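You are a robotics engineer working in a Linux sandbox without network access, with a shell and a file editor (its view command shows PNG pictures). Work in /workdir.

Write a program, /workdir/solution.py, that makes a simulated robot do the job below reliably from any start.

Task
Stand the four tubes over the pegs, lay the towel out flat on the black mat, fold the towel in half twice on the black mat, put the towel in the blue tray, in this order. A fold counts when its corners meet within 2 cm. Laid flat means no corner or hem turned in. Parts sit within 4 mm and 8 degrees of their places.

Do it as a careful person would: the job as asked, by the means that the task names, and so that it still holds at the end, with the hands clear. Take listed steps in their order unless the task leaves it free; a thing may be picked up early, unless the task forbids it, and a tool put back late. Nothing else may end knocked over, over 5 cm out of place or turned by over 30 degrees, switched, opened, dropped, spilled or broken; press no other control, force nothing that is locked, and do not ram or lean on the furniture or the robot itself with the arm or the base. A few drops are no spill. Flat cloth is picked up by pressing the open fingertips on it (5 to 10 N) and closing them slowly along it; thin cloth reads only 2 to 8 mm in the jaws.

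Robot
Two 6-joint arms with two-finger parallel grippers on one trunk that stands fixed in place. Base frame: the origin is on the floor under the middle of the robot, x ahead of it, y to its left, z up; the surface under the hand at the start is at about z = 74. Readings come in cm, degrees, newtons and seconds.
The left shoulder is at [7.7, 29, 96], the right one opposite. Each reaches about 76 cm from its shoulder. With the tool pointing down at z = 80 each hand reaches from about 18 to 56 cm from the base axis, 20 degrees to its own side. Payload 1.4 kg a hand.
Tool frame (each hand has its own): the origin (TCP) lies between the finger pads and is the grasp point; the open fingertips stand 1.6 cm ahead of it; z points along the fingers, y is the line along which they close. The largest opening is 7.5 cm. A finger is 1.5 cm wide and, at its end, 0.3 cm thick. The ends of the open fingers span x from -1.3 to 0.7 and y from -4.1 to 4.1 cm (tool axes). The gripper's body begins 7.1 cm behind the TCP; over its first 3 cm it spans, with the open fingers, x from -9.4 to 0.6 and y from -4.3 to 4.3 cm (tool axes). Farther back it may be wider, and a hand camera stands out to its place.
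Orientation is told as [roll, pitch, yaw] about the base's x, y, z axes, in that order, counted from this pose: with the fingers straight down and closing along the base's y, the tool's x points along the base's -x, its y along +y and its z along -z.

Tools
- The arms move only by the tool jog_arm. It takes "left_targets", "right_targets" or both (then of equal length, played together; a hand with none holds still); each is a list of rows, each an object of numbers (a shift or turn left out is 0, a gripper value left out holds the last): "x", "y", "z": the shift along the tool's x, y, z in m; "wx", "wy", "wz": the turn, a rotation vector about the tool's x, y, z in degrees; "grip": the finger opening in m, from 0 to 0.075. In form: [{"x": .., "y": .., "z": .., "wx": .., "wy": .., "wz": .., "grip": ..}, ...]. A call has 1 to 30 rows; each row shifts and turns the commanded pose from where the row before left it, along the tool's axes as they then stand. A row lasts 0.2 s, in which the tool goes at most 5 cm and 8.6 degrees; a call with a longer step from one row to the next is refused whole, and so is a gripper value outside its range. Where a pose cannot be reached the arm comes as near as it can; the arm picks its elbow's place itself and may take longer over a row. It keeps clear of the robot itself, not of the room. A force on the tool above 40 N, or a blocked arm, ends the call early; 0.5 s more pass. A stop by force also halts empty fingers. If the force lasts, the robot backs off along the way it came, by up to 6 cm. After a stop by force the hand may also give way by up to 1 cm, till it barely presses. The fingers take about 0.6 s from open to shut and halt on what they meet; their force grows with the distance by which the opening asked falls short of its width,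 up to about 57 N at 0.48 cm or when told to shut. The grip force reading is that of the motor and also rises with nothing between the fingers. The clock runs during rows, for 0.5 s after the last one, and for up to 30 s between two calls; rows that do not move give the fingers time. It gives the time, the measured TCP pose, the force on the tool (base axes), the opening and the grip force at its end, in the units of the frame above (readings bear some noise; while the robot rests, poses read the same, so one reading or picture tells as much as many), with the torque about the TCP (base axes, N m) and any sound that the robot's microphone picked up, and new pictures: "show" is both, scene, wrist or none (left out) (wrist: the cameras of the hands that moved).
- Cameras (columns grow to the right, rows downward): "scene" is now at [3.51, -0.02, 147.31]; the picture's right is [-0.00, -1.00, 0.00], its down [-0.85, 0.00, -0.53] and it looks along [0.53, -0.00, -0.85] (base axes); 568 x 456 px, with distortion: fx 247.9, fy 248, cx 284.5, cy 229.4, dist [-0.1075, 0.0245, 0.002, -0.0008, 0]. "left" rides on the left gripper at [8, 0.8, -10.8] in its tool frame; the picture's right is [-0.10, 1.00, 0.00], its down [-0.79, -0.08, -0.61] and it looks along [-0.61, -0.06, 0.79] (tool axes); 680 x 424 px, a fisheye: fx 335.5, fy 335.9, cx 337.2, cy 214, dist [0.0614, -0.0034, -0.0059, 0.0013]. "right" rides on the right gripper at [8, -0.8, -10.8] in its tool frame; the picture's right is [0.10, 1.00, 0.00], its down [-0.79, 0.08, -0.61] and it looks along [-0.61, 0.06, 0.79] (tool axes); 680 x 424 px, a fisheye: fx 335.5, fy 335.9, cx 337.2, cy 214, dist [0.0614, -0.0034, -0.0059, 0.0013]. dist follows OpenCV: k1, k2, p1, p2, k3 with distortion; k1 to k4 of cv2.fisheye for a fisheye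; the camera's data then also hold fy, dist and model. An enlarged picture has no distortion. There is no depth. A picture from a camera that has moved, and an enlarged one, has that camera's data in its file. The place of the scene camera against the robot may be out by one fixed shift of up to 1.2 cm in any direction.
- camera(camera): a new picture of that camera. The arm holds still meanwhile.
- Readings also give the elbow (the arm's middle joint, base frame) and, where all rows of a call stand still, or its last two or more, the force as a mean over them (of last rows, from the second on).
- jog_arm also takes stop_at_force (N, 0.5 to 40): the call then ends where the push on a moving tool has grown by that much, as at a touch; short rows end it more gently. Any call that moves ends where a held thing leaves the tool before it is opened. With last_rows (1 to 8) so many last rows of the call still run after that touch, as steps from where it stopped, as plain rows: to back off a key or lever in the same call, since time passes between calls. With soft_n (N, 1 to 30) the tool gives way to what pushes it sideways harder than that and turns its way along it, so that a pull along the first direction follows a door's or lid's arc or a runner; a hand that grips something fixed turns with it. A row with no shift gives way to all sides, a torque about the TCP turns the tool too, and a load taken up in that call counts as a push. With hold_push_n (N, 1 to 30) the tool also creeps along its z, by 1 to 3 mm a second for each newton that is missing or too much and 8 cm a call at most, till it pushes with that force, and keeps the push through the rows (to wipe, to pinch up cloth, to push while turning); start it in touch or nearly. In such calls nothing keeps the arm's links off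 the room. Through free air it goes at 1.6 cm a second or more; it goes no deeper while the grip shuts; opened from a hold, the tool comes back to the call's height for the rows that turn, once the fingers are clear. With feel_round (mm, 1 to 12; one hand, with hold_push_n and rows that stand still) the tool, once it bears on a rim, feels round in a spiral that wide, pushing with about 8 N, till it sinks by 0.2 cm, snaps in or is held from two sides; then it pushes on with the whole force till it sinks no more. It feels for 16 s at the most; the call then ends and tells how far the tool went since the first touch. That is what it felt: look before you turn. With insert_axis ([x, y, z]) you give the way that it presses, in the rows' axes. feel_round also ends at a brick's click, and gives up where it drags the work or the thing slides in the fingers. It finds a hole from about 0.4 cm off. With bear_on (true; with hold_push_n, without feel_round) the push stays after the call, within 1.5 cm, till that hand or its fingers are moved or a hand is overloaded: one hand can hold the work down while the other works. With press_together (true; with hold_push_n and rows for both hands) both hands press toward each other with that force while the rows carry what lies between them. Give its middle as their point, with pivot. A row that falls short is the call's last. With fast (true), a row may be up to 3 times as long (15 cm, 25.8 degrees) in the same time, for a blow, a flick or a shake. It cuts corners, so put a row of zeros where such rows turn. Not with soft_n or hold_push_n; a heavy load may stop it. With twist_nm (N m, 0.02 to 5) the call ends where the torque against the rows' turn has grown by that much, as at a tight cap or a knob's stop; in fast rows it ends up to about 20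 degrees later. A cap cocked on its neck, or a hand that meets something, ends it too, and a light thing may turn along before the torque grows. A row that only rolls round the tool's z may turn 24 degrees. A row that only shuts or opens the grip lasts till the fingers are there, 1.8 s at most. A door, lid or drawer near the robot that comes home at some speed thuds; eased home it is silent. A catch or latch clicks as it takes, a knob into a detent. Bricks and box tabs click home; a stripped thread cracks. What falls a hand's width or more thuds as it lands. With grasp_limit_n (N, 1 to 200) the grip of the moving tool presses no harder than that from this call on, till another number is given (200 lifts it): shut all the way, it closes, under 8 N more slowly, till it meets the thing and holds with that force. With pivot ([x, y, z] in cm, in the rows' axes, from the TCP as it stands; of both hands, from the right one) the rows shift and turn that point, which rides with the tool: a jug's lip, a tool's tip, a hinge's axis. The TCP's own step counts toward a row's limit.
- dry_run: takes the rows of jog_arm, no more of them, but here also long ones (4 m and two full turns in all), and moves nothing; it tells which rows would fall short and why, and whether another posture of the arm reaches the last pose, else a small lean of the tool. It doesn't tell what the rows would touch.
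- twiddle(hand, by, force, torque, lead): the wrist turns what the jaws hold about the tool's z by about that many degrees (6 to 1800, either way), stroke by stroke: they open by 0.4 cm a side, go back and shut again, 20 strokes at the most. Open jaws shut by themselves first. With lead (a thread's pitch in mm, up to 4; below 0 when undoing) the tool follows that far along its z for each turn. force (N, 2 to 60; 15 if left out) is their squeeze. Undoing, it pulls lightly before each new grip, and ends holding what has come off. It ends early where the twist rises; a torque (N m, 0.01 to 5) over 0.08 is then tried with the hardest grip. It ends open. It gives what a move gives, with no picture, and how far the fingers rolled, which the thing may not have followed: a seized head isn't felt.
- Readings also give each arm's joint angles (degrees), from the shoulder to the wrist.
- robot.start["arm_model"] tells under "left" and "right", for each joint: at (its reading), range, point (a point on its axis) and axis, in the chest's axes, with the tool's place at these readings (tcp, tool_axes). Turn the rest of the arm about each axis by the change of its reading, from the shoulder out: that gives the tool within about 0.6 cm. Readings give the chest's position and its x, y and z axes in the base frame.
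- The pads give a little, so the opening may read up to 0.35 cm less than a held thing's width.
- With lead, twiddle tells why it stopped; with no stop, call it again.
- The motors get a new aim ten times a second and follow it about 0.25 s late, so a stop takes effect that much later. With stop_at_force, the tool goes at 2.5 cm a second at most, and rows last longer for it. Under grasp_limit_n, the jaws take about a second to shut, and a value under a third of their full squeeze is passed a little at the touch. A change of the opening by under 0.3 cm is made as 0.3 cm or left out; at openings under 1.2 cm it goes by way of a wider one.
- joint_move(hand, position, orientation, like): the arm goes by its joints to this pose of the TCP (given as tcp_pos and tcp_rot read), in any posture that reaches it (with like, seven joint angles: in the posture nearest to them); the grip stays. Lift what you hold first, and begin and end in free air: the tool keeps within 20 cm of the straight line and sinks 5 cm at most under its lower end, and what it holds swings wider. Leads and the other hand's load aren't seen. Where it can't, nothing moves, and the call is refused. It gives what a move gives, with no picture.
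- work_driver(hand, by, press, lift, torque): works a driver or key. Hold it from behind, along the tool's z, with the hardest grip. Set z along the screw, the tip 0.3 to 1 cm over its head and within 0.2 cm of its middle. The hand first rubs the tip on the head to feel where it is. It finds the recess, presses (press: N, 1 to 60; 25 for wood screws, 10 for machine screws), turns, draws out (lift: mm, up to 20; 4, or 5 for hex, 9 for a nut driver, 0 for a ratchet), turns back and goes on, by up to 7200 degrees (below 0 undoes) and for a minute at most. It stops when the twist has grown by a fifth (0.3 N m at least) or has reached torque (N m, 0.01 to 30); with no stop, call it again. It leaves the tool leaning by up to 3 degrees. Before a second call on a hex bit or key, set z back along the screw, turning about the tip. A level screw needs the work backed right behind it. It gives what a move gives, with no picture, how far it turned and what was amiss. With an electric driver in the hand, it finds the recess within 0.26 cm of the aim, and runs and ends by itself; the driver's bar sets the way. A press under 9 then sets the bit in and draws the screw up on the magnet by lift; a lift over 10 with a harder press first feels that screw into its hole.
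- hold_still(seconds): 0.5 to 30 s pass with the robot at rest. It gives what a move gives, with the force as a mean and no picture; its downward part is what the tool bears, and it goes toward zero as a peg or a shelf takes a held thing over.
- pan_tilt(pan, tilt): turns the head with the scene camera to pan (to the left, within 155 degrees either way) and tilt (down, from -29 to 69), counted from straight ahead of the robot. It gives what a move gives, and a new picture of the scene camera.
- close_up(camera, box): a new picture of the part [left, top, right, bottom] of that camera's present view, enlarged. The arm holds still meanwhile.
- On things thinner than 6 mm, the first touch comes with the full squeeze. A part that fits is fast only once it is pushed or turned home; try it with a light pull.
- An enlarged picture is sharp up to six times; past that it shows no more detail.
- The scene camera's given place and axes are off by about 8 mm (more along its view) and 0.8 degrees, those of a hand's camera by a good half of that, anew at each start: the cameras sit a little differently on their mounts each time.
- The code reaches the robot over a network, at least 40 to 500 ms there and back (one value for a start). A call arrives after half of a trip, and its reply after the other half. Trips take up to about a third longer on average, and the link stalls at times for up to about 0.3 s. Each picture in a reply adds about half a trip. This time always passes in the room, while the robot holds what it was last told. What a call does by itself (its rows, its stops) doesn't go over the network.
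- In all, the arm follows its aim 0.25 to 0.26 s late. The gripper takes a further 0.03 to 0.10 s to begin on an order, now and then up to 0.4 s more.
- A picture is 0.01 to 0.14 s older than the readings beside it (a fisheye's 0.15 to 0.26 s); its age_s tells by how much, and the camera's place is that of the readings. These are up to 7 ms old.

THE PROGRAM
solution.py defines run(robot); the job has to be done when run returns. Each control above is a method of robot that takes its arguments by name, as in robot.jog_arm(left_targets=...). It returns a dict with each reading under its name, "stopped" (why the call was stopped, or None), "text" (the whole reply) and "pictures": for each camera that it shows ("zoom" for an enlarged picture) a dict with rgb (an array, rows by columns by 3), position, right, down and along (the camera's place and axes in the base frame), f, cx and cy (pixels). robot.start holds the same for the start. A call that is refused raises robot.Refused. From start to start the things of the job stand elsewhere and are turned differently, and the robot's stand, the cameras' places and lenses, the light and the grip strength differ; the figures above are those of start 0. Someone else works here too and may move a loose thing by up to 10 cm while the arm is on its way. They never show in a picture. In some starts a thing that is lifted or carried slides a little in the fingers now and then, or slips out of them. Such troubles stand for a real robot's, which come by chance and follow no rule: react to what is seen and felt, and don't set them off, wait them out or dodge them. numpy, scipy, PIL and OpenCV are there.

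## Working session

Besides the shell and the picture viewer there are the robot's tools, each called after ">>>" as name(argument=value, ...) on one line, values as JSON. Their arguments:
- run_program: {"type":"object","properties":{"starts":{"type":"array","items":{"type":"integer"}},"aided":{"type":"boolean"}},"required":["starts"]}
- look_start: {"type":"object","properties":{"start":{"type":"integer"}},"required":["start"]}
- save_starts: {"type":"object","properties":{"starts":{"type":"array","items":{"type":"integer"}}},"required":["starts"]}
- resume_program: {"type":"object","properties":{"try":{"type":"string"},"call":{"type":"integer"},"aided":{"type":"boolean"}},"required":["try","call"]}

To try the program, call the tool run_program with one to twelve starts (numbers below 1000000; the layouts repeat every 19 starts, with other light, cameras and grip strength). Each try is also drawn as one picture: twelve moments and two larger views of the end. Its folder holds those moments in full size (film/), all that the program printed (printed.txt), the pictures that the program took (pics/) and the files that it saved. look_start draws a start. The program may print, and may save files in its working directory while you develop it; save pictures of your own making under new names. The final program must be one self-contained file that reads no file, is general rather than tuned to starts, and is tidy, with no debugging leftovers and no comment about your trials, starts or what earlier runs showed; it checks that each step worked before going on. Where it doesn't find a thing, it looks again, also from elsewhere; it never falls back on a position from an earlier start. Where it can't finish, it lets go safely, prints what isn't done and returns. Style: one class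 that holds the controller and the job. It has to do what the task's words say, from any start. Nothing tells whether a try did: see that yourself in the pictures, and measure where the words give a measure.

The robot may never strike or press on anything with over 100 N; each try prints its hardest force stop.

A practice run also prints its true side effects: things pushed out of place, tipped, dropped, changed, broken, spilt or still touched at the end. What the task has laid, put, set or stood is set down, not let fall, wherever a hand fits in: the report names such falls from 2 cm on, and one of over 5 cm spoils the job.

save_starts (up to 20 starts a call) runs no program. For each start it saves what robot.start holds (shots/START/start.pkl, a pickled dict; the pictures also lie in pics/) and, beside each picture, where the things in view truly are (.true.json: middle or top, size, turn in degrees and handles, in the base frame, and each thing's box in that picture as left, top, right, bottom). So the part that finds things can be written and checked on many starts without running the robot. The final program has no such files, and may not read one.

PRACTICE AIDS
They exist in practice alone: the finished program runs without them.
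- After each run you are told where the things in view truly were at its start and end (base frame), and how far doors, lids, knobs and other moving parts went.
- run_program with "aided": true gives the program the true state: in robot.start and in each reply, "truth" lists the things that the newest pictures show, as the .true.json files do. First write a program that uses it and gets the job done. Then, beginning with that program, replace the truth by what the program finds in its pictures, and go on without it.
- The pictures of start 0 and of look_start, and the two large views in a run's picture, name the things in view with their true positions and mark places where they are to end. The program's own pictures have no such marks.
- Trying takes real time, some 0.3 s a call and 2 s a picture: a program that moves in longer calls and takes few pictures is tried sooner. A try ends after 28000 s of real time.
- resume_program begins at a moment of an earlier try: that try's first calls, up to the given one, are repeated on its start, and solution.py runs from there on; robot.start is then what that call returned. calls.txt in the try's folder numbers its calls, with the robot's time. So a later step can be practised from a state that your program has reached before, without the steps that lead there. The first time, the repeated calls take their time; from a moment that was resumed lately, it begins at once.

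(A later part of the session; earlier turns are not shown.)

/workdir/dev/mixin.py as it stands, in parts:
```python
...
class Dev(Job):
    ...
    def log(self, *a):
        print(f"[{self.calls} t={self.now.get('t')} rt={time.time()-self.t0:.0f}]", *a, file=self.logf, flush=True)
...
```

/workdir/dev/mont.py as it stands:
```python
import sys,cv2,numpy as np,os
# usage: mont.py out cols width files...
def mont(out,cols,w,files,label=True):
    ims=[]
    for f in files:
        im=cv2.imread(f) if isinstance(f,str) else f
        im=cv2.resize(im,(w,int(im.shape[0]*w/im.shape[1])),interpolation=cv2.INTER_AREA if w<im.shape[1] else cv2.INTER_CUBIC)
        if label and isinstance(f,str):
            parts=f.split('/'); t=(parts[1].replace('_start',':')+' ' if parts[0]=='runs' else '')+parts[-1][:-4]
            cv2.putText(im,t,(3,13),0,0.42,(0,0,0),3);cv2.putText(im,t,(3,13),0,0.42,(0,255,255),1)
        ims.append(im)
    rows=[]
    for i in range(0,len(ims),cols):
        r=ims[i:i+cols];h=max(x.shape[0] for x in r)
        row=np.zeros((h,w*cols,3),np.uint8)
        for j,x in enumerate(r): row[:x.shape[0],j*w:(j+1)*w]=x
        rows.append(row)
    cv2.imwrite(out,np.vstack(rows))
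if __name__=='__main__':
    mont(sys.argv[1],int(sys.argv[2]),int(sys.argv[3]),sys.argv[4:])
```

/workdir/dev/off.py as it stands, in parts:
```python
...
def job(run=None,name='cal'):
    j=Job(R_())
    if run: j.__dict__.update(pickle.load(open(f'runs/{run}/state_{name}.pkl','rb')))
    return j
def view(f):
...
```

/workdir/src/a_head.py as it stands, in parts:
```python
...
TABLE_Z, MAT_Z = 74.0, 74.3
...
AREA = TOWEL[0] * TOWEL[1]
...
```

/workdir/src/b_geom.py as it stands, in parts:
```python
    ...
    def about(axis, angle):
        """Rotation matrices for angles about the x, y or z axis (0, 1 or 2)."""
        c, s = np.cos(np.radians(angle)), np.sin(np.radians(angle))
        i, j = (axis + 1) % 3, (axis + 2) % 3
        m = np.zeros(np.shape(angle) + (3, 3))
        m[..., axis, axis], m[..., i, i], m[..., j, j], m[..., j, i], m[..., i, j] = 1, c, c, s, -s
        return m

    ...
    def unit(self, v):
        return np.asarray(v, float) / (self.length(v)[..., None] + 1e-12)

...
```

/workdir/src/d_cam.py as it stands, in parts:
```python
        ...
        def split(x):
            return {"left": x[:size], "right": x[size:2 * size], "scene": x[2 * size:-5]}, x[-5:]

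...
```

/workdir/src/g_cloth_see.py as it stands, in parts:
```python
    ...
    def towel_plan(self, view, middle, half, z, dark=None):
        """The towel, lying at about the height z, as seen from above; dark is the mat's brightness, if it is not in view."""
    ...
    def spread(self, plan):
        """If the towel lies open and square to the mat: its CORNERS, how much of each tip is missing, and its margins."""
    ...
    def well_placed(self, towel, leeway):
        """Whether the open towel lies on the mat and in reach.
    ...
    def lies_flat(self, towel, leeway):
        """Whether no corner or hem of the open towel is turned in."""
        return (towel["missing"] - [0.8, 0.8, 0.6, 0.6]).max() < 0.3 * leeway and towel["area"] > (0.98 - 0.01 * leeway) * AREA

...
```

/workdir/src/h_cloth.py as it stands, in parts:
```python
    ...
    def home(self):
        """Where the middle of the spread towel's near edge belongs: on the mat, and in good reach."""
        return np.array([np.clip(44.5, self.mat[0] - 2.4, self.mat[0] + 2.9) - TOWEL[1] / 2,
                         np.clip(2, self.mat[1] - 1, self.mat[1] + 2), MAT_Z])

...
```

```bash
cd /workdir && cat src/g_cloth_see.py && cat src/a_head.py && cat dev/off.py
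```

```text
    # ------------------------------------------------------------ seeing the towel

    def plan_view(self, view, middle, half, z=MAT_Z):
        """A picture laid onto the level z as seen from above: rows along x, columns along y."""
        x, y = (middle[i] + np.arange(-half[i], half[i], CELL) for i in (0, 1))
        grid = np.stack([*np.meshgrid(x, y, indexing="ij"), np.full((len(x), len(y)), z)], -1)
        rgb = cv2.remap(view["rgb"], self.project(view, grid).astype(np.float32), None, cv2.INTER_CUBIC)
        return rgb, grid

    def cloth(self, rgb, dark):
        """Where a picture in which the mat is that dark shows the towel's white or red, and how red it is."""
        light, over_red, over_blue = self.tints(rgb, 0.8)
        pale = (light > 1.8 * dark) & (over_red + over_blue < 0.22) & (over_blue > -0.2) & (over_red < 0.12)
        red = (over_red < -0.15) & (over_blue < 0.25) & (light * np.exp(-over_red) > 1.4 * dark)
        cloth = ndimage.binary_fill_holes(ndimage.binary_closing(ndimage.binary_opening(pale | red), iterations=2))
        white = np.percentile(-over_red[cloth], 30) if cloth.any() else 0
        return cloth, np.where(cloth, -over_red - white, 0)

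    @staticmethod
    def sample(plan, image, points):
        """The values that an image of a plan view has at points."""
        cells = (np.asarray(points)[..., :2] - plan["grid"][0, 0, :2]) / CELL
        return ndimage.map_coordinates(image, np.moveaxis(cells, -1, 0), order=1, output=float, cval=-9)

    def towel_plan(self, view, middle, half, z, dark=None):
        """The towel, lying at about the height z, as seen from above; dark is the mat's brightness, if it is not in view."""
        rgb, grid = self.plan_view(view, middle, half, z)
        cloth, red = self.cloth(rgb, dark or np.percentile(rgb[50:-50, 50:-50, 1], 20) + 4)
        for x, y, *_ in self.obstacles:
            cloth &= self.length(grid[..., :2] - [x, y]) > 5.5
        cloth = self.largest(cloth)
        inside = CELL * (ndimage.distance_transform_edt(cloth) - ndimage.distance_transform_edt(~cloth))
        plan = dict(rgb=rgb, grid=grid, cloth=cloth, red=red * cloth, inside=inside, area=cloth.sum() * CELL ** 2)
        return dict(plan, crossings=self.crossings(plan))

    def crossings(self, plan):
        """The crossings of the red stripes: each one's point and the directions of its two stripes."""
        red = ndimage.gaussian_filter(plan["red"], 0.15 / CELL)
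        peaks = (red == ndimage.maximum_filter(red, round(1.5 / CELL))) & (red > 0.45)
        headings = np.arange(0, 180, 3)
        arms = np.r_[-1.5:-0.6:0.2, 0.7:1.6:0.2][:, None, None] * self.level(headings)
        square = np.abs(np.abs(headings[:, None] - headings) - 90)
        found = []
        for point in plan["grid"][peaks]:
            stripe = np.minimum(self.sample(plan, plan["red"], point + arms), 0.3).mean(0)
            pair = np.argmax(np.where(square < 35, stripe[:, None] + stripe - 2e-5 * square ** 2, -1))
            found.append((point, self.level(headings[list(divmod(pair, len(headings)))])))
        return found

    def hems(self, plan, point, directions):
        """How far the cloth goes on from a point in some directions; 9 where that is more than a check."""
        steps = np.arange(0, CHECK, 0.05)
        outside = self.sample(plan, plan["inside"], point + steps[:, None, None] * directions) < 0
        return np.where(outside.any(0), steps[outside.argmax(0)], 9)

    def corners(self, plan):
        """The towel's corners that lie open on the mat, told from the ends of folds by their stripes.

        Each has its tip, the directions of its two edges, a doubt, and how much of the tip is missing.
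        """
        found = []
        for (point, stripes), signs in itertools.product(plan["crossings"], itertools.product((1, -1), repeat=2)):
            edges = stripes * np.array(signs)[:, None]
            hems = self.hems(plan, point, -edges)
            tip = point - hems @ edges
            rim = self.sample(plan, plan["inside"], tip + np.arange(1, 6)[:, None, None] * edges)
            missing = -self.sample(plan, plan["inside"], [tip])[0]
            doubt = (3 * np.abs(hems - np.clip(hems, *HEM)).sum() + 2 * max(3.6 - hems.sum(), 0)
                     + 2 * abs(edges[0] @ edges[1]) + 3 * np.minimum(np.abs(rim), 1).mean() + max(missing, 0))
            if doubt < 3:
                found.append(dict(tip=tip, edges=edges, doubt=doubt, missing=missing))
        found.sort(key=lambda corner: corner["doubt"])
        return [corner for i, corner in enumerate(found)
                if all(self.length(corner["tip"] - better["tip"]) > 2 for better in found[:i])]

    def margins(self, plan):
        """How far the outermost stripes of the spread towel are from its SIDES."""
        hems = np.array([self.hems(plan, point, SIDES) for point, _ in plan["crossings"]]).reshape(-1, 4)
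        return np.array([np.median(side[side < HEM[1] + 0.6]) if (side < HEM[1] + 0.6).any() else 0 for side in hems.T])

    def top_corner(self, plan, outward, margins):
        """Where a corner of the uppermost layer would lie if it were pressed flat, and how much of that was seen.

        outward are the directions out over its two edges, and margins those of these edges.  Each of the
        four crossings that are nearest to the corner tells where it is.
        """
        checks, weights = np.array([[0, 0], [1, 0], [0, 1], [1, 1]]), np.array([0.55, 0.18, 0.18, 0.09])
        tips = []
        for point, stripes in plan["crossings"]:
            along = outward @ stripes.T
            ways = self.unit((stripes * np.sign(along)[..., None])[[0, 1], np.abs(along).argmax(1)] + outward)
            tips.append(point * [1, 1, 0] + MAT_Z * UP + (margins + CHECK * checks - 0.1) @ ways)
        tips, weights = np.reshape(tips, (-1, 3)), np.tile(weights, len(tips))
        votes = weights * (self.length(tips[:, None] - tips) < 1.6)
        seen = votes.sum(1)
        tips = votes @ tips / seen[:, None]
        likely = ((votes > 0).sum(1) > 1) & (self.sample(plan, plan["inside"], tips) > np.where(seen > 0.5, -2.3, -1.8))
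        if not likely.any():
            return np.full(3, np.nan), 0
        best = np.argmax(np.where(likely, tips @ outward.sum(0) + 2.5 * seen, -np.inf))
        return tips[best], seen[best]

    def farthest(self, plan, direction):
        """The towel's farthest point in a direction, told like a corner."""
        points = plan["grid"][plan["cloth"]]
        tip = points[np.argmax(points @ direction)]
        inward = self.heading(points[self.length(points - tip) < 3.5].mean(0) - tip)
        return dict(tip=tip, edges=self.level(inward + np.array([45, -45])), doubt=4, missing=0)

    def tips(self, plan):
        """The open corners, and the other points that stick out."""
        found = list(plan["corners"])
        for direction in self.level(np.arange(0, 360, 45)):
            tip = self.farthest(plan, direction)
            if all(self.length(tip["tip"] - known["tip"]) > 4 for known in found):
                found.append(tip)
        return found

    def see_towel(self, z=MAT_Z + 0.3):
        """A new look at the mat and the table beyond it: their plan view, with the towel's open corners."""
        middle, half = self.mat[:2] + [3, 0], self.mat[3:] + [6, 2.5]
        view = self.close_look(self.overview, [*middle, z] + np.stack(self.every((-1, 1), (-1, 1), [0]), -1) * [*half, 0])
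        plan = self.towel_plan(view, middle, half, z)
        return dict(plan, corners=self.corners(plan))

    def spread(self, plan):
        """If the towel lies open and square to the mat: its CORNERS, how much of each tip is missing, and its margins."""
        if plan["area"] < 0.95 * AREA:
            return None
        margins = self.margins(plan)
        corners = np.array([self.top_corner(plan, SIDES[sides], margins[sides])[0] for sides in CORNERS])
        sides = np.r_[corners[::2, 1] - corners[1::2, 1] - TOWEL[0], corners[2:, 0] - corners[:2, 0] - TOWEL[1]]
        if not np.all(np.abs(sides) < 1.5):
            return None
        return dict(corners=corners, missing=-self.sample(plan, plan["inside"], corners), margins=margins, area=plan["area"])

    def well_placed(self, towel, leeway):
        """Whether the open towel lies on the mat and in reach.

        It is a little out of square, and should lean to the right: the second fold takes that back.
        """
        corners = towel["corners"]
        off_mat = np.abs((corners[:, :2] - self.mat[:2]) @ self.about(2, self.mat[2])[:2, :2]) - self.mat[3:]
        lean = (corners[2:] - corners[:2]).mean(0) @ self.unit((corners[::2] - corners[1::2]).sum(0))
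        return off_mat.max() < -0.3 and np.abs(corners[:, 0] - 42.7).max() < 15.7 + leeway and lean < 0.2 + leeway ** 2

    def lies_flat(self, towel, leeway):
        """Whether no corner or hem of the open towel is turned in."""
        return (towel["missing"] - [0.8, 0.8, 0.6, 0.6]).max() < 0.3 * leeway and towel["area"] > (0.98 - 0.01 * leeway) * AREA

    def heap_in(self, view):
        """The middle of the heaped towel, known by its red stripes; None if a picture does not show it."""
        rgb, grid = self.plan_view(view, self.mat[:2] + [5, 13], (24, 37), TABLE_Z + 2.5)
        stripes = ndimage.binary_opening(self.cloth(rgb, GREY)[1] > 0.1) & (grid[..., 1] < self.wall)
        patch = self.largest(ndimage.distance_transform_edt(~stripes) < 2.5 / CELL) & stripes
        return np.percentile(grid[patch], (2, 98), axis=0).mean(0) if patch.sum() * CELL ** 2 > 12 else None

    def find_heap(self):
        """Look for the towel all over the table, with the left arm out of the way in one way after another."""
        table = np.stack(self.every(self.mat[0] + np.array([-20, 30]), self.mat[1] + np.array([-25, 50]), [TABLE_Z]), -1)
        for shift in ([0, 4, 10], [8, -30, 6], [0, 0, 0]):
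            heap = self.heap_in(self.close_look(self.overview, table))
            if heap is not None:
                return heap
            self.sweep({"left": (self.parked("left")[0] + shift, self.parked("left")[1])})
        raise Unfinished("the towel was not found")

    def fit_tray(self, view):
        """The middle of the tray's floor and the direction of its length; None if too little of its blue is seen."""
        rgb, grid = (image[::3, ::3] for image in self.plan_view(view, (45, self.mat[1] + 5), (35, 55), TRAY_RIM))
        signs = (self.tints(rgb)[2] < -0.25).astype(np.float32) - self.table_and_grey(rgb)[0]
        patch, fits = np.stack(np.meshgrid(*[np.arange(-18, 18.1, 3 * CELL)] * 2, indexing="ij"), -1), []
        for heading in range(0, 180, 2):
            out = (np.abs(patch @ self.about(2, heading)[:2, :2]) - TRAY - 0.3).max(-1)
            score = cv2.filter2D(signs, -1, np.where(out < 0, 1.0, -1.0 * (out < 1.5)), borderType=cv2.BORDER_CONSTANT)
            fits.append((score.max() * (3 * CELL) ** 2, heading, grid.reshape(-1, 3)[score.argmax()]))
        score, heading, middle = max(fits, key=lambda fit: fit[0])
        return (np.r_[middle[:2], TRAY_FLOOR], self.level(heading)) if score > 150 else None

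    def find_tray(self):
        """Look for the tray from the head, then from the left hand, till it is seen."""
        tray = self.fit_tray(self.look("scene"))
        for x in (30, 42):
            if tray is None:
                self.sweep({"left": (np.array([x, self.mat[1] + 25, TABLE_Z + 24]), self.axes())}, grip=7.5)
                self.call("hold_still", seconds=0.5)
                tray = self.fit_tray(self.look("left")) or self.fit_tray(self.look("scene"))
        if tray is None:
            raise Unfinished("the tray was not found")
        return tray

    def see_from_hand(self, hand, middle, half, z):
        """The plan view of the towel about a point, as a hand's camera sees it from above."""
        spot = np.r_[middle[:2], TABLE_Z + 17]
        self.sweep({hand: self.easy(hand, spot, self.axes(), self.axes())}, grip=7.5)
        self.call("hold_still", seconds=0.5)
        return self.towel_plan(self.look(hand), middle, half, z, GREY)

"""Stand four tubes over the pegs, spread the towel, fold it twice and put it in the tray.

Lengths are in cm and angles in degrees.  A pose is (position, 3 x 3 axes) of a hand's TCP.
"""
import contextlib
import itertools

import cv2
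import numpy as np
from scipy import ndimage
from scipy.optimize import least_squares
from scipy.spatial.transform import Rotation

HANDS = ("left", "right")
OTHER = {"left": "right", "right": "left"}
SIDE = {"left": 1, "right": -1}
AHEAD, LEFT, UP = np.eye(3)
SIDES = np.array([-AHEAD, AHEAD, LEFT, -LEFT])  # of the spread towel: near, far, left, right
CORNERS = np.array([[0, 2], [0, 3], [1, 2], [1, 3]])  # the sides that meet in each
FINGERS_DOWN = np.diag([-1.0, 1.0, -1.0])

# The arm, with the joints in the order: yaw, shoulder, elbow, wrist pitch, wrist side, roll.
ARM_BASE = {"left": np.array([6.0, 30.0, 96.0]), "right": np.array([6.0, -30.0, 96.0])}
SHOULDER, UPPER_ARM, FOREARM, WRIST, HAND = 2.0, 26.4, (24.5, 6.0), 7.4, np.array([4.4, 0, 16.63])
LINKS = (([0, 0, 0], 2, 1, 0), ([SHOULDER, 0, 0], 1, 1, 0), ([0, 0, UPPER_ARM], 1, 1, 90),  # offset, axis, sign, zero
         ([FOREARM[0], 0, FOREARM[1]], 1, 1, 90), ([0, 0, -WRIST], 0, 1, 0), ([0, 0, 0], 2, -1, 0))
JOINT_LOW = np.array([-140.0, -75.0, 29.0, -88.0, -88.0, -118.0])  # a straighter elbow wobbles
JOINT_HIGH = np.array([140.0, 118.0, 175.0, 88.0, 88.0, 118.0])
FRICTION = np.array([0.35, 1.3, 0.9, 0.75, 0.9, 0.8])  # how far a moving joint trails its aim
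SAG = np.array([0.0, 0.2, 0.0, 0.1, 0.0, 0.0])
LAG = np.array([0.0, 0.0, 0.0, 0.7, 0.5, 0.5])  # in rows: the wrist follows later than the arm
STIFFNESS = np.array([80.0, 80.0, 80.0, 10.0, 10.0, 10.0])  # N m / rad
ROW_NAMES, ROW_LIMITS = ("x", "y", "z", "wx", "wy", "wz"), np.array([0.0495, 8.5])
FINGERTIP = np.array([0.0, 0.0, 1.6])
# The robot's shape: balls that hold hand, forearm and upper arm, points on the hand's body and
# camera (both in the tool's axes), and the rounded front edge (x, z, radius) of its plate.
HAND_BALLS = np.array([[0, 0, 0], [-4.4, 0, -9], [8, 0, -10.8], [-4.4, 0, -17]])
BALL_SIZES = np.r_[3.5, 7.7, 3.5, 6.5, [6.0] * 3, 8.0, [3.0] * 7]
HAND_SKIN = np.array([*itertools.product((-9.4, -6, -2.7, 0.6), (-4.3, -1.4, 1.4, 4.3), (-7.1,)),
                      *itertools.product((-9.4, 0.6), (-4.3, -1.4, 1.4, 4.3), (-10, -13)),
                      *itertools.product((6, 10), (-2.5, 0, 2.5), (-12.6, -9))])
FINGER_SKIN = np.array([[x, side * (3 - z / 4), z] for side in (1, -1) for z in (1.6, -0.5, -2.5, -4.5, -6.5)
                        for x in (0.5, min(z, 0) - 1)])
PLATE_EDGE = (14.1, 82.3, 3.5)
PLATE_TOP = np.array([[15, 15, 86], [15, -15, 86], [7, -15, 86], [7, 15, 86]])
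ROOM = 2.0  # what is wanted round the arm
# What the hand hides of its own camera's picture, and how unsure the calibrated figures are.
OWN_HAND = np.array([[60, 424], [85, 310], [165, 200], [235, 148], [280, 148], [275, 315],
                     [395, 315], [395, 148], [450, 148], [520, 200], [600, 310], [620, 424]])
ARM_DOUBT = np.r_[2, 2, 2, 3, 3, 3, 0.5, 0.5, 1.2, 1.2, 1.2, 0.3, 0.3, 0.3, 0.3, 0.3, 0.5, 0.4, 0.4, 0.4]
SCENE_DOUBT = np.r_[1.0, 1.0, 1.2, 0.8, 0.8, 0.8]
# Postures over the mat for calibrating: ahead, outward, height; heading inward, lean, tip inward.
CALIBRATION = ((-19, 18, 20, -20, 10, 30), (-7, 12, 11, -20, -30, 10), (-5, 1, 11, -30, -20, 10),
               (-8, 6, 11, -50, 20, 30), (6, 7, 11, 0, 20, 0), (-16, -2, 20, 30, 10, 0),
               (3, 17, 14, 110, 20, -10), (-17, 16, 14, 70, -20, -10))

TABLE_Z, MAT_Z = 74.0, 74.3
BASE_Z = 75.45  # of the drainer
TUBE = np.array([[0, 1.33], [6.25, 1.33], [6.5, 1.13]])  # rings: height, radius
PEG = np.array([[0, 0.85], [3.2, 0.85], [3.6, 0.45]])
PEG_SPACING = 6.0
PEG_BIAS = 0.2  # how much farther off than the held tube a peg seems to the hand's camera
CELL = 0.1  # of plan views
GREY = 60.0  # pictures are balanced so that dark grey has this value
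TOWEL = (33.5, 25.5)  # length and width
AREA = TOWEL[0] * TOWEL[1]
HEM = (1.1, 3.6)  # how far the outermost red stripes may be from the towel's edges
CHECK = 5.0  # from stripe to stripe
TRAY, TRAY_FLOOR, TRAY_RIM = np.array([11.0, 9.0]), 74.4, 76.2  # half its length and width, and its heights
FLING = 14.0  # cm a row: so fast that the cloth's free edge trails behind
PASSES, STALLS = 30, 4  # how often the towel may be laid anew, and how often by both hands to no gain
# The ways of the two folds: the part of the way, the height as a share of the way, and the part of the last tilt.
ARCH = ((0.1, 0.15, -0.3), (0.3, 0.34, 0), (0.5, 0.4, 0.35), (0.73, 0.27, 0.85), (0.91, 0.11, 1), (1, 0, 1))
PEEL = ((0.07, 0.08, 0), (0.17, 0.12, 0.1), (0.33, 0.14, 0.4), (0.8, 0.13, 1), (0.95, 0.07, 1), (1, 0, 1))
RIM_WAY = ((-17, 6), (-3, 6), (4.3, 4.8), (6.3, 1.3))  # of the folded towel's fold: along the tray, and the height


class Unfinished(Exception):
    """A step could not be done."""


class Blocked(Unfinished):
    """A hand met something, or lost what it held."""


class Job:
    """The controller and the job."""

    def __init__(self, robot):
        self.robot = robot
        self.now = dict(robot.start)
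        self.arm_error = {hand: np.zeros(len(ARM_DOUBT)) for hand in HANDS}
        self.scene_error = np.zeros(6)
        self.gains = {}
        self.sightings = []
        self.mat = None  # x, y, yaw, half depth, half width
        self.wall = np.inf  # its y
        self.obstacles = []  # upright cylinders: x, y, radius, top
        self.sent, self.goal, self.lead = {}, {}, {}
        self.tube = None  # foot and axis, in the tool's axes, of the tube that is held
        self.tabs = {}  # how the cloth lies in each hand that holds it
        self.dice = np.random.default_rng(0)  # so that a step is not tried twice in the very same way
        turns = np.stack(self.every(*[np.arange(-96, 97, 12)] * 3), -1)
        self.nudges = Rotation.from_rotvec(turns[self.length(turns) < 100], degrees=True).as_matrix()

import sys,glob,json,os,pickle; sys.path.insert(0,'/workdir/dev'); os.chdir('/workdir')
from mont import mont
exec(''.join(open(f).read() for f in sorted(glob.glob('src/*.py'))))
np.set_printoptions(precision=2, suppress=True, linewidth=200)
class R_: start={}
def job(run=None,name='cal'):
    j=Job(R_())
    if run: j.__dict__.update(pickle.load(open(f'runs/{run}/state_{name}.pkl','rb')))
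    return j
def view(f):
    f=f[:-4] if f.endswith(('.png','.pkl')) else f
    v=pickle.load(open(f+'.pkl','rb')); v['rgb']=cv2.imread(f+'.png')[:,:,::-1].copy(); v['name']=f
    if 'gain' not in v:
        o=sorted(glob.glob(os.path.dirname(f)+'/*_'+v['camera']+'.png'))
        if o:
            w=pickle.load(open(o[0][:-4]+'.pkl','rb')); w['rgb']=cv2.imread(o[0])[:,:,::-1]; v['gain']=GREY/job().own_grey(w)
        else: v['gain']=GREY/np.median(v['rgb'][v['rgb'].max(-1)<110],0)
    v['rgb']=(v['rgb']*v['gain']).astype(np.float32); return v
def truth(i):
    d={}
    for c in ['scene','left','right']:
        for o in json.load(open(f'/workdir/shots/{i%19}/pics/000_{c}.true.json'))['things']:
            o=dict(o);o.pop('box',None); d[json.dumps(o)]=o
    T={}
    for o in d.values(): T.setdefault(o['name'],[]).append(o)
    return T
def bgr(v): return np.clip(v['rgb'][:,:,::-1],0,255).astype(np.uint8).copy()
def draw_plan(plan,corners=(),true=None,text=''):
    im=bgr(plan)[::-1,::-1].copy(); H,W=im.shape[:2]; P=lambda p: ip((W-1-(p[1]-plan['grid'][0,0,1])/CELL,H-1-(p[0]-plan['grid'][0,0,0])/CELL))
    cv2.drawContours(im,cv2.findContours(plan['cloth'][::-1,::-1].astype(np.uint8),cv2.RETR_LIST,cv2.CHAIN_APPROX_NONE)[0],-1,(0,160,0),1)
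    for p in ([] if true is None else true): cv2.circle(im,P(p),4,(255,0,0),1)
    for c in corners:
        cv2.line(im,P(c['tip']),P(c['tip']+5*c['edges'][0]),(0,255,255),2); cv2.line(im,P(c['tip']),P(c['tip']+2.5*c['edges'][1]),(255,255,0),2)
        cv2.putText(im,f"{c['doubt']:.1f}/{c['missing']:.1f}",tuple(np.add(P(c['tip']),(-30,-6)).tolist()),0,0.5,(255,0,255),1)
    cv2.putText(im,text,(3,14),0,0.5,(0,255,255),1); return im
def ip(p): return tuple(int(round(float(x))) for x in p)
```

```bash
cd /workdir && cat > dev/t60.py <<'E'
from off import *
import re
from multiprocessing import Pool
def one(r):
    out=[]; j=job(r.split('/')[-1]); j.obstacles=list(j.obstacles.values()) if isinstance(j.obstacles,dict) else j.obstacles
    for l in open(r+'/log.txt'):
        m=re.search(r'shot (\S+) see (\[\[.*\]\]) ([\d.]+)',l)
        if m and float(m[3])>0.95:
            v=view(r+'/'+m[1]); T=np.array(json.loads(m[2])); middle, half = j.mat[:2] + [3, 0], j.mat[3:] + [6, 2.5]
            plan=j.towel_plan(v,middle,half,MAT_Z+.3); t=j.spread(plan)
            s=f"{r[-3:]} {m[1][2:6]} open {m[3]:4} area {plan['area']/AREA:.3f} "
            if t:
                c=t['corners']; off=(np.abs((c[:, :2] - j.mat[:2]) @ j.about(2, j.mat[2])[:2, :2]) - j.mat[3:]).max(0)
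                lean=(c[2:] - c[:2]).mean(0) @ j.unit((c[::2] - c[1::2]).sum(0)); o=np.linalg.norm(c[:,None]-T,axis=2).argmin(1)
                s+=f"mat {j.mat[:2].round(0)} off {off.round(1)} x {c[:,0].round(1)} ymid {c[:,1].mean()-j.home()[1]:4.1f} lean {lean:4.1f} missing {t['missing'].round(1)} z {(T[o,2]-MAT_Z).round(1)} {'P' if j.well_placed(t,0.2) else '-'}{'F' if j.lies_flat(t,0.2) else '-'}"
            else: s+=f'not spread {T[:,:2].tolist()}'
            out.append(s)
    return out
with Pool(6) as p:
    for o in p.map(one,sorted(glob.glob('runs/'+sys.argv[1]))): print('\n'.join(o))
E
cd dev && python3 t60.py '132_*'
```

```text
132 0125 open 0.98 area 0.995 mat [38.  4.] off [-3.7 -1.2] x [26.9 26.4 52.6 51.6] ymid -1.6 lean -0.5 missing [-0.3  0.9 -0.3 -0.2] z [0.5 0.1 1.1 0.5] --
132 0151 open 0.98 area 1.000 mat [38.  4.] off [-2.5 -4.1] x [27.8 28.8 53.1 54. ] ymid  0.9 lean  0.4 missing [ 0.3 -0.2 -0.4  0.1] z [0.3 0.1 0.5 0.7] -F
132 0174 open 0.99 area 0.997 mat [38.  4.] off [-2.9 -0.4] x [27.6 25.7 53.3 51. ] ymid -2.1 lean -0.4 missing [-0.3  1.6  0.1 -0.4] z [0.7 0.3 0.1 0.8] --
132 0207 open 0.98 area 0.987 mat [38.  4.] off [-2.8 -3.3] x [26.7 28.2 52.2 53.8] ymid  0.3 lean  0.7 missing [ 1.1  0.2 -0.3  0.1] z [1.3 1.  0.1 0.7] --
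132 0230 open 0.98 area 1.005 mat [38.  4.] off [-2.6 -2.9] x [27.3 28.2 53.2 54. ] ymid -0.5 lean -0.8 missing [-0.1  0.3  0.5  0.2] z [1.1 0.5 0.1 0.2] PF
132 0439 open 0.99 area 1.001 mat [38.  4.] off [-3.  -3.7] x [27.3 27.4 53.3 53.5] ymid  0.2 lean  0.6 missing [ 0.9  0.1 -0.3  1.2] z [1.1 0.2 0.6 0.1] --
132 0461 open 0.99 area 1.005 mat [38.  4.] off [-1.4 -1.2] x [28.8 27.9 54.8 52.9] ymid -1.3 lean -0.8 missing [ 0.1  1.   0.5 -0.2] z [0.3 1.  1.1 0.7] P-
132 0479 open 1.0  area 1.013 mat [38.  4.] off [-1.4 -1.2] x [28.8 27.4 54.8 52.9] ymid -1.3 lean -0.6 missing [ 0.1  0.8  0.5 -0.2] z [0.3 1.1 1.1 0.7] PF
133 0171 open 0.99 area 0.983 mat [48. -2.] off [-2.7 -2.5] x [33.2 33.1 58.3 58.5] ymid -0.3 lean -0.5 missing [0.1 1.1 0.2 0.4] z [0.5 1.2 0.1 0.3] P-
133 0191 open 0.99 area 0.986 mat [48. -2.] off [-2.7 -2.6] x [33.2 33.1 58.3 58.5] ymid -0.3 lean -0.6 missing [0.1 0.3 0.2 0.4] z [0.5 0.7 0.1 0.3] PF
133 0446 open 0.99 area 0.976 mat [48. -2.] off [-2.1 -3. ] x [33.9 32.5 59.6 58.2] ymid -0.6 lean  1.1 missing [0.3 1.4 0.6 0.4] z [0.6 0.3 0.1 0.1] --
133 0469 open 1.0  area 0.986 mat [48. -2.] off [-2.7 -2.6] x [33.5 33.2 58.9 58.6] ymid -0.7 lean -0.8 missing [ 1.1  1.1  0.3 -0.3] z [1.4 0.7 0.1 1. ] --
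133 0490 open 1.0  area 0.987 mat [48. -2.] off [-2.3 -1.5] x [32.7 33.4 58.4 58.9] ymid  0.3 lean  0.8 missing [ 1.6 -0.2  0.6  0.6] z [1.4 0.1 0.1 0.1] --
133 0514 open 0.99 area 0.982 mat [48. -2.] off [-2.9 -2.6] x [33.4 33.3 58.7 58.7] ymid -0.6 lean -0.9 missing [ 0.6  0.9  0.5 -0.4] z [1.  1.1 0.1 0.8] --
133 0535 open 1.0  area 0.995 mat [48. -2.] off [-1.6 -0.5] x [32.1 33.2 57.6 58.9] ymid  1.0 lean  0.7 missing [ 1.8 -0.2  0.2  0.7] z [1.4 0.1 0.4 0.1] --
133 0558 open 0.99 area 0.980 mat [48. -2.] off [-2.5 -2.7] x [33.4 32.9 58.6 58.2] ymid -0.8 lean -0.8 missing [ 0.8  1.1  0.6 -0.3] z [1.2 0.9 0.1 0.6] --
133 0580 open 1.0  area 0.989 mat [48. -2.] off [-2.4 -2.7] x [33.2 32.8 58.6 58.2] ymid -0.8 lean -0.8 missing [ 0.2  0.4  0.5 -0.3] z [0.8 1.  0.1 0.6] PF
134 0134 open 0.98 area 0.973 not spread [[37.7, -25.6], [66.6, -11.2], [56.0, 12.0], [28.4, -4.1]]
134 0157 open 1.0  area 1.002 not spread [[66.9, -15.1], [36.1, -25.0], [26.3, -4.0], [57.2, 8.5]]
134 0182 open 0.98 area 0.989 mat [42. -7.] off [-3.  -2.6] x [31.7 31.2 57.4 56.9] ymid -0.2 lean  0.9 missing [ 1.8  1.3 -0.   0.9] z [0.1 0.1 0.1 1.5] --
134 0207 open 0.98 area 0.977 mat [42. -7.] off [-3.7 -3.1] x [31.7 29.9 56.8 55.4] ymid -1.2 lean -0.7 missing [ 0.3  1.6  0.8 -0.3] z [1.  0.2 1.6 1. ] P-
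134 0226 open 0.98 area 0.982 mat [42. -7.] off [-3.6 -3.1] x [31.6 29.7 56.8 55.4] ymid -1.2 lean -0.6 missing [ 0.3  1.5  0.8 -0.3] z [1.  0.1 1.6 1. ] P-
134 0248 open 0.99 area 0.987 mat [42. -7.] off [-3.3 -2.5] x [31.9 31.3 57.2 56.1] ymid -0.1 lean  0.8 missing [ 0.7 -0.1 -0.4  1.2] z [0.1 0.7 0.2 0.8] --
134 0274 open 0.98 area 0.973 mat [42. -7.] off [-3.9 -2.5] x [30.9 30.5 56.6 55.7] ymid -0.7 lean -0.6 missing [ 0.2  2.2  0.3 -0.2] z [1.  0.1 1.8 1.1] P-
134 0293 open 0.99 area 0.991 mat [42. -7.] off [-3.9 -2.6] x [30.8 30.4 56.6 55.7] ymid -0.7 lean -0.7 missing [ 0.2  1.5  0.3 -0.2] z [1.  0.1 1.8 1.1] P-
134 0318 open 0.99 area 0.999 mat [42. -7.] off [-4.2 -2.3] x [30.7 30.4 56.2 55.8] ymid  0.1 lean  0.5 missing [ 0.2  0.4 -0.2  0.9] z [0.1 0.7 0.1 1.1] --
134 0344 open 0.98 area 0.981 mat [42. -7.] off [-3.4 -2.8] x [31.4 30.1 57.1 55.4] ymid -1.1 lean -0.8 missing [0.4 1.3 0.2 0.1] z [0.9 0.9 1.3 0.9] P-
134 0363 open 0.98 area 0.987 mat [42. -7.] off [-3.4 -2.8] x [31.3 29.7 57.1 55.4] ymid -1.0 lean -0.7 missing [0.5 1.  0.2 0.1] z [0.9 0.3 1.3 0.9] P-
134 0413 open 0.98 area 0.986 mat [42. -7.] off [-3.5 -3. ] x [31.3 30.5 57.  55.9] ymid -1.1 lean -0.8 missing [ 0.2  1.1  0.2 -0.2] z [1.  0.6 1.2 1. ] P-
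134 0433 open 0.99 area 0.991 mat [42. -7.] off [-3.5 -3. ] x [31.2 30.2 56.9 55.9] ymid -1.1 lean -0.8 missing [ 0.3  0.9  0.2 -0.2] z [1.  0.2 1.2 1. ] P-
135 0188 open 0.99 area 0.989 mat [49. -2.] off [-2.  -2.6] x [32.7 32.8 58.  58.2] ymid  0.1 lean -0.2 missing [ 0.8  1.   0.1 -0.3] z [1.5 0.7 0.1 0.4] P-
135 0208 open 0.99 area 0.996 mat [49. -2.] off [-1.9 -2.5] x [32.6 32.8 58.  58.2] ymid  0.1 lean -0.3 missing [-0.1  0.2  0.1 -0.3] z [0.4 0.8 0.1 0.4] PF
135 0529 open 1.0  area 0.997 mat [49. -2.] off [-3.5 -1.7] x [35.  34.2 60.7 59.6] ymid  0.7 lean  0.6 missing [ 1.4  0.3 -0.2  0.3] z [0.3 0.2 0.9 0.4] --
135 0552 open 0.99 area 1.001 mat [49. -2.] off [-1.4 -2.9] x [34.9 32.1 60.8 58. ] ymid -1.6 lean -0.2 missing [0.1 1.3 1.  0.5] z [0.1 1.4 1.  0.1] --
135 0573 open 0.99 area 0.988 mat [49. -2.] off [-1.5 -1.4] x [32.3 32.4 57.6 57.9] ymid  0.8 lean  0.5 missing [ 1.2  0.9 -0.1  0.2] z [0.2 1.2 0.1 0.2] --
135 0597 open 0.98 area 0.981 mat [49. -2.] off [-1.3 -3. ] x [34.3 32.  59.7 57. ] ymid -1.7 lean -0.7 missing [0.1 1.9 1.  0.6] z [0.1 1.5 1.2 0.1] --
135 0642 open 0.99 area 0.983 not spread [[34.9, 16.6], [33.1, -16.7], [56.0, -20.7], [59.3, 11.7]]
135 0664 open 0.99 area 0.996 mat [49. -2.] off [-2.3 -2.7] x [34.  33.1 59.3 58.5] ymid -0.3 lean  0.6 missing [ 0.3  0.4 -0.3  0.5] z [0.1 0.7 0.6 0.1] -F
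135 0690 open 0.99 area 0.989 mat [49. -2.] off [-1.2 -2.9] x [34.4 32.  59.9 57.1] ymid -1.7 lean -1.1 missing [0.2 1.7 0.2 0.2] z [0.1 1.4 1.  0.6] --
135 0713 open 1.0  area 0.991 mat [49. -2.] off [-2.1 -1.8] x [33.  32.8 57.9 58.2] ymid  0.2 lean  0.7 missing [ 0.1  0.9 -0.1  0.5] z [0.1 1.1 0.2 0.1] --
135 0739 open 0.97 area 0.976 mat [49. -2.] off [-1.  -2.8] x [34.1 31.7 59.3 56. ] ymid -2.0 lean -1.1 missing [ 0.7  1.1 -0.   0.1] z [0.8 1.5 1.  0.6] --
135 0760 open 1.0  area 0.990 mat [49. -2.] off [-1.9 -2.2] x [33.2 32.6 58.5 58.1] ymid  0.1 lean  0.6 missing [ 0.2  1.  -0.2  0.4] z [0.1 1.1 0.6 0.2] --
135 0783 open 0.98 area 0.978 mat [49. -2.] off [ 0.5 -2.7] x [31.9 30.3 57.2 55.3] ymid -1.4 lean -1.0 missing [ 0.6  1.8 -0.1  0. ] z [0.7 1.4 0.9 0.7] --
135 0809 open 1.0  area 0.987 mat [49. -2.] off [-1.7 -2.5] x [33.4 32.4 58.7 57.8] ymid -0.2 lean  0.8 missing [ 0.4  0.9 -0.1  0.4] z [0.1 1.1 0.5 0.1] --
135 0833 open 1.0  area 0.987 mat [49. -2.] off [-1.6 -2.7] x [33.5 32.3 58.9 57.6] ymid -1.1 lean -0.9 missing [0.8 1.6 0.2 0.1] z [1.1 1.5 0.9 0.5] --
135 0854 open 1.0  area 0.995 mat [49. -2.] off [-1.4 -2.6] x [33.4 32.2 58.9 57.6] ymid -1.1 lean -1.0 missing [0.3 0.7 0.2 0.2] z [0.7 1.  0.9 0.5] -F
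136 0268 open 0.99 area 0.995 mat [43. -2.] off [-3.1 -0.8] x [28.3 31.4 53.8 56.4] ymid  0.6 lean -0.4 missing [1.1 1.2 0.  0.5] z [1.3 1.4 1.4 0.1] P-
136 0289 open 0.99 area 0.999 mat [43. -2.] off [-3.1 -0.8] x [28.3 31.4 53.8 56.4] ymid  0.6 lean -0.3 missing [0.4 0.7 0.1 0.5] z [1.2 1.  1.4 0.1] PF
136 0523 open 0.96 area 0.967 mat [43. -2.] off [-3.7  1.5] x [29.3 32.2 53.6 57. ] ymid  2.2 lean  1.2 missing [0.8 0.3 0.2 0.3] z [ 0.1  0.7 -0.2  0.1] --
136 0545 open 0.98 area 0.984 mat [43. -2.] off [-3.5 -2.8] x [31.  31.4 56.6 57.1] ymid -0.3 lean -0.9 missing [1.  1.4 0.3 0.2] z [1.3 1.5 1.2 0.2] P-
136 0566 open 0.99 area 0.989 mat [43. -2.] off [-3.5 -2.6] x [30.9 31.4 56.6 57.1] ymid -0.2 lean -0.9 missing [0.3 1.  0.4 0.2] z [1.2 1.3 1.2 0.2] P-
136 0592 open 1.0  area 0.996 mat [43. -2.] off [-3.5 -0.2] x [30.9 31.9 56.1 57.2] ymid  1.2 lean  1.0 missing [ 0.4  0.3 -0.3  0.3] z [ 0.1  0.8 -0.1  0.1] -F
136 0620 open 0.96 area 0.968 mat [43. -2.] off [-1.1  0.2] x [26.3 30.5 51.6 55.6] ymid  1.9 lean -1.3 missing [0.9 1.5 0.2 0.4] z [1.  1.5 0.7 0.1] --
136 0646 open 0.96 area 0.960 mat [43. -2.] off [-4.5  0.2] x [30.  31.6 55.3 56.1] ymid  1.2 lean  1.4 missing [0.6 0.2 0.2 0.6] z [0.6 0.4 0.  0.1] --
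136 0669 open 0.98 area 0.975 mat [43. -2.] off [-3.7 -1.6] x [28.9 30.7 54.4 55.7] ymid  0.5 lean -0.7 missing [1.4 1.7 0.1 0.2] z [1.2 1.6 1.  0.1] P-
136 0691 open 0.99 area 0.988 mat [43. -2.] off [-3.7 -1.5] x [28.9 30.8 54.5 55.8] ymid  0.5 lean -0.7 missing [0.2 0.5 0.2 0.3] z [1.2 0.9 1.  0.1] PF
137 0449 open 0.98 area 0.992 mat [49. -1.] off [-0.3 -1.7] x [31.3 34.7 57.1 60.5] ymid  0.1 lean -0.8 missing [ 0.4  1.7 -0.1 -0.2] z [0.4 2.1 1.2 1.2] --
137 0473 open 0.98 area 0.998 mat [49. -1.] off [-3.8 -2.1] x [34.8 35.  60.4 60.5] ymid  0.1 lean  0.7 missing [0.7 0.2 0.3 1. ] z [0.7 0.6 0.2 0.1] --
137 0496 open 0.99 area 1.002 mat [49. -1.] off [-2.7 -3.5] x [33.7 34.1 59.4 59.7] ymid -0.9 lean -0.8 missing [-0.1  1.7  0.6 -0.2] z [0.8 1.5 0.1 0.8] --
137 0594 open 0.98 area 0.997 not spread [[68.2, -9.6], [37.2, -18.7], [27.5, 3.7], [58.7, 12.6]]
137 0617 open 0.98 area 0.987 not spread [[35.4, -19.0], [65.4, -8.4], [57.7, 15.2], [27.6, 1.8]]
137 0666 open 0.96 area 0.977 not spread [[34.6, -16.4], [34.3, 15.8], [55.7, 20.0], [58.8, -12.6]]
137 0690 open 0.99 area 1.001 mat [49. -1.] off [-3.4 -2.7] x [34.8 34.2 60.4 59.5] ymid -0.9 lean -0.8 missing [-0.1  0.1  0.9  0. ] z [0.4 0.2 0.1 0.1] --
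138 0123 open 1.0  area 0.998 not spread [[38.1, -20.3], [67.5, -4.2], [56.7, 17.7], [26.9, 2.7]]
138 0145 open 1.0  area 1.031 mat [37. -2.] off [-2.5 -2.8] x [27.2 26.6 53.2 52.6] ymid -0.7 lean -0.5 missing [-0.2  0.7  0.3 -0.4] z [0.3 1.1 0.1 0.7] -F
138 0166 open 1.0  area 1.035 mat [37. -2.] off [-1.5 -3. ] x [28.3 27.4 54.2 53.2] ymid -0.5 lean  0.6 missing [ 0.1 -0.2 -0.2  0.2] z [0.1 0.5 0.1 0.1] -F
138 0192 open 0.98 area 0.992 mat [37. -2.] off [-3.1 -3.4] x [27.  26.6 52.6 51.7] ymid -1.5 lean -0.3 missing [ 1.5  1.3  0.1 -0.4] z [1.3 1.  0.2 0.2] --
138 0218 open 1.0  area 1.029 mat [37. -2.] off [-1.9 -1.2] x [26.6 27.9 52.5 53.8] ymid  0.5 lean  0.5 missing [ 1.8 -0.2 -0.1  0.5] z [1.3 0.4 0.1 0.1] --
138 0240 open 0.97 area 0.992 not spread [[52.2, -18.0], [52.2, 15.8], [28.5, 16.5], [28.1, -14.1]]
138 0262 open 1.0  area 1.037 mat [37. -2.] off [-1.8 -1. ] x [26.7 28.  52.5 54. ] ymid  0.6 lean  0.5 missing [ 1.4 -0.2  0.   0.5] z [1.4 0.4 0.1 0.2] --
138 0284 open 0.97 area 0.987 mat [37. -2.] off [-2.7 -3. ] x [27.7 27.5 53.  52.2] ymid -1.0 lean -0.5 missing [ 0.6  1.7  0.4 -0.4] z [1.2 0.7 0.1 0.2] P-
138 0304 open 0.97 area 0.983 not spread [[50.2, -19.1], [51.9, 14.3], [27.3, 15.7], [26.7, -14.8]]
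138 0325 open 1.0  area 1.029 mat [37. -2.] off [-1.8 -0.9] x [26.5 27.9 52.4 54. ] ymid  0.8 lean  0.4 missing [ 1.2 -0.2  0.2  1.1] z [1.1 0.3 0.1 0.1] --
138 0348 open 1.0  area 1.008 mat [37. -2.] off [-3.  -2.8] x [27.7 27.5 52.6 52.4] ymid -0.7 lean -0.5 missing [ 0.2  0.4  0.4 -0.4] z [1.1 1.4 0.1 0.1] PF
139 0127 open 0.98 area 0.968 mat [48. -1.] off [-2.1 -2.3] x [32.8 32.4 58.3 57.5] ymid  0.3 lean  0.9 missing [0.3 0.9 0.2 0.1] z [0.5 1.3 0.1 0.1] --
139 0150 open 1.0  area 0.995 mat [48. -1.] off [-2.4 -2.5] x [33.2 32.7 58.7 58.2] ymid -0.6 lean -0.7 missing [ 0.9  1.4  0.1 -0.2] z [1.2 1.4 1.3 0.1] --
139 0174 open 0.99 area 0.981 mat [48. -1.] off [-2.2 -3. ] x [32.7 32.5 58.4 57.2] ymid -0.7 lean  0.3 missing [0.6 0.5 0.5 0.8] z [0.5 1.4 0.1 0.1] --
139 0200 open 0.98 area 0.980 mat [48. -1.] off [-1.3 -2.3] x [31.5 32.8 56.7 57.9] ymid  0.1 lean -0.7 missing [ 0.6  1.2  0.  -0.1] z [1.1 1.3 1.3 0.1] P-
139 0222 open 0.99 area 0.987 mat [48. -1.] off [-1.2 -2.3] x [31.4 32.5 56.7 58. ] ymid  0.1 lean -0.7 missing [0.3 1.  0.  0. ] z [0.9 1.2 1.3 0.1] P-
139 0246 open 1.0  area 0.988 mat [48. -1.] off [-2.9 -1.9] x [33.1 33.5 58.6 59. ] ymid  0.0 lean  0.7 missing [0.5 0.6 0.5 0.3] z [0.6 1.4 0.1 0.1] -F
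139 0268 open 1.0  area 0.992 mat [48. -1.] off [-2.7 -2.8] x [32.9 33.  58.5 58.4] ymid -0.8 lean -0.5 missing [ 0.7  1.4 -0.  -0. ] z [1.1 0.9 1.2 0.1] P-
139 0288 open 1.0  area 0.994 mat [48. -1.] off [-2.7 -2.9] x [32.9 33.1 58.5 58.4] ymid -0.7 lean -0.5 missing [ 0.5  1.   0.1 -0.1] z [1.  1.4 1.2 0.1] P-
139 0311 open 0.99 area 0.983 mat [48. -1.] off [-2.8 -2.2] x [33.1 33.1 58.6 58.4] ymid -0.1 lean  0.9 missing [0.5 1.2 0.2 0.2] z [0.5 1.3 0.1 0.1] --
139 0357 open 1.0  area 0.991 mat [48. -1.] off [-2.7 -1.7] x [32.9 33.2 58.4 58.7] ymid  0.2 lean  0.8 missing [0.6 1.2 0.3 0.9] z [0.6 1.3 0.1 0.3] --
139 0383 open 1.0  area 0.999 mat [48. -1.] off [-1.9 -2.8] x [32.1 33.  57.8 58.4] ymid -0.5 lean -0.6 missing [ 0.8  1.5  0.1 -0.1] z [1.  0.9 1.3 0.1] P-
139 0404 open 1.0  area 1.003 mat [48. -1.] off [-1.8 -2.9] x [32.  32.9 57.8 58.4] ymid -0.5 lean -0.6 missing [ 0.7  0.6  0.  -0.1] z [1.  0.7 1.3 0.1] PF
140 0175 open 1.0  area 0.999 mat [43.  4.] off [-3.1 -3.7] x [32.3 31.6 58.1 57.1] ymid  0.2 lean  0.3 missing [-0.   0.5 -0.1  0.3] z [0.1 0.9 0.1 0.1] -F
140 0201 open 0.99 area 0.982 mat [43.  4.] off [-5.  -3.5] x [30.5 30.9 55.4 56.3] ymid  0.0 lean -0.8 missing [0.5 0.9 0.2 0.1] z [0.4 0.9 0.2 0.5] P-
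140 0220 open 0.99 area 0.983 mat [43.  4.] off [-5.  -3.6] x [30.5 30.8 55.4 56.3] ymid  0.1 lean -0.7 missing [0.5 0.2 0.2 0.1] z [0.4 0.6 0.2 0.5] PF
140 0443 open 0.98 area 0.977 mat [43.  4.] off [-2.6 -1. ] x [33.5 29.7 58.6 54.8] ymid -0.9 lean -0.9 missing [0.6 1.1 0.2 0.2] z [0.1 1.  0.3 0.4] P-
140 0468 open 0.99 area 0.983 mat [43.  4.] off [-4.3 -3.3] x [29.9 31.8 54.8 56.9] ymid  0.8 lean  0.6 missing [1.3 0.2 0.  0.6] z [1.3 1.  0.9 0.1] --
140 0491 open 1.0  area 1.003 mat [43.  4.] off [-2.8 -1.2] x [32.7 31.6 58.5 57.4] ymid -1.4 lean -0.6 missing [0.4 1.2 0.5 0.3] z [0.1 1.  0.1 0.5] P-
140 0510 open 1.0  area 1.003 mat [43.  4.] off [-2.8 -1.2] x [32.7 31.7 58.4 57.4] ymid -1.4 lean -0.6 missing [0.4 0.6 0.5 0.3] z [0.1 0.6 0.1 0.5] PF
141 0129 open 0.98 area 0.968 not spread [[27.6, -0.1], [56.6, 16.5], [69.1, -5.0], [40.2, -17.7]]
141 0157 open 0.97 area 0.985 mat [39. -1.] off [-2.3 -0.3] x [27.3 29.1 52.7 54.7] ymid  1.0 lean  1.1 missing [1.4 0.4 0.  0.5] z [0.1 0.3 0.8 0.1] --
141 0183 open 0.99 area 1.007 mat [39. -1.] off [-1.5 -2.8] x [29.8 28.3 55.6 53.6] ymid -1.3 lean -0.6 missing [ 0.   1.1  0.5 -0.1] z [0.1 1.2 1.5 0.7] P-
141 0201 open 1.0  area 1.013 mat [39. -1.] off [-1.5 -2.9] x [29.8 28.  55.6 53.6] ymid -1.3 lean -0.5 missing [-0.1  0.5  0.4 -0.1] z [0.1 1.  1.5 0.7] PF
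141 0402 open 0.98 area 0.999 mat [39. -1.] off [-1.9 -3.1] x [29.2 28.  55.2 53.7] ymid -0.5 lean  1.0 missing [ 0.2  0.9 -0.2  0.5] z [0.1 1.5 0.5 0.1] --
141 0423 open 0.99 area 1.003 mat [39. -1.] off [-1.6 -1.2] x [27.3 29.6 53.  55.5] ymid  0.7 lean -0.8 missing [ 0.8  0.2 -0.2 -0.2] z [1.1 0.3 0.8 0.9] PF
141 0441 open 0.99 area 1.009 mat [39. -1.] off [-1.6 -1.3] x [27.2 29.6 53.  55.4] ymid  0.7 lean -0.8 missing [ 0.2  0.3 -0.3 -0.2] z [0.5 0.3 0.8 0.9] PF
142 0284 open 0.98 area 0.984 mat [43.  3.] off [-3.4 -1.3] x [32.4 30.7 58.  55.8] ymid -1.4 lean -0.8 missing [-0.1  1.2 -0.1 -0.2] z [0.1 0.8 0.8 0.7] P-
142 0303 open 0.98 area 0.986 mat [43.  3.] off [-3.3 -1.3] x [32.5 30.5 58.1 55.8] ymid -1.3 lean -0.7 missing [-0.2  0.6 -0.  -0.2] z [0.1 0.9 0.8 0.7] PF
143 0174 open 1.0  area 0.997 mat [43.  3.] off [-3.8 -2.4] x [32.  30.8 57.7 56.4] ymid -0.6 lean -0.3 missing [ 0.1  1.2  0.2 -0.4] z [0.6 0.1 0.1 1. ] P-
143 0196 open 0.99 area 0.993 mat [43.  3.] off [-3.4 -0.3] x [30.5 28.4 56.2 54. ] ymid -2.5 lean -0.1 missing [-0.   1.7  0.3 -0.3] z [0.3 0.1 0.1 1. ] P-
143 0222 open 0.98 area 0.994 mat [43.  3.] off [-3.8 -3.8] x [30.9 31.4 56.1 57.3] ymid  0.9 lean  0.3 missing [1.4 0.2 0.  0.7] z [1.2 0.1 0.1 0.7] --
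143 0246 open 1.0  area 0.994 mat [43.  3.] off [-4.3 -3.4] x [30.9 31.4 56.3 56.8] ymid -0.1 lean -0.6 missing [ 0.4  1.1  0.7 -0.2] z [0.9 1.  0.1 1. ] P-
143 0264 open 1.0  area 0.998 mat [43.  3.] off [-4.3 -3.3] x [30.8 31.3 56.3 56.8] ymid -0.1 lean -0.6 missing [ 0.5  0.3  0.7 -0.2] z [0.9 0.6 0.1 1. ] PF
143 0561 open 0.97 area 0.975 mat [43.  3.] off [-3.5 -3.7] x [30.5 32.3 55.6 57.6] ymid  0.3 lean -1.2 missing [-0.1  0.2  0.7 -0.3] z [0.9 0.5 0.1 1.2] P-
143 0583 open 1.0  area 1.005 mat [43.  3.] off [-3.1 -3.3] x [31.8 32.5 57.5 58. ] ymid  0.4 lean  0.7 missing [ 0.9 -0.3  0.   0.4] z [1.3 0.1 0.5 0.2] --
143 0605 open 0.99 area 0.995 mat [43.  3.] off [-3.3 -3.1] x [31.6 32.1 57.2 57.8] ymid -0.4 lean -0.8 missing [ 0.5  0.7  0.5 -0.5] z [0.9 1.1 0.1 0.8] PF
143 0624 open 0.99 area 0.996 mat [43.  3.] off [-3.3 -3.1] x [31.5 32.  57.2 57.8] ymid -0.4 lean -0.8 missing [ 0.6  0.4  0.5 -0.4] z [0.9 0.6 0.1 0.8] PF
```

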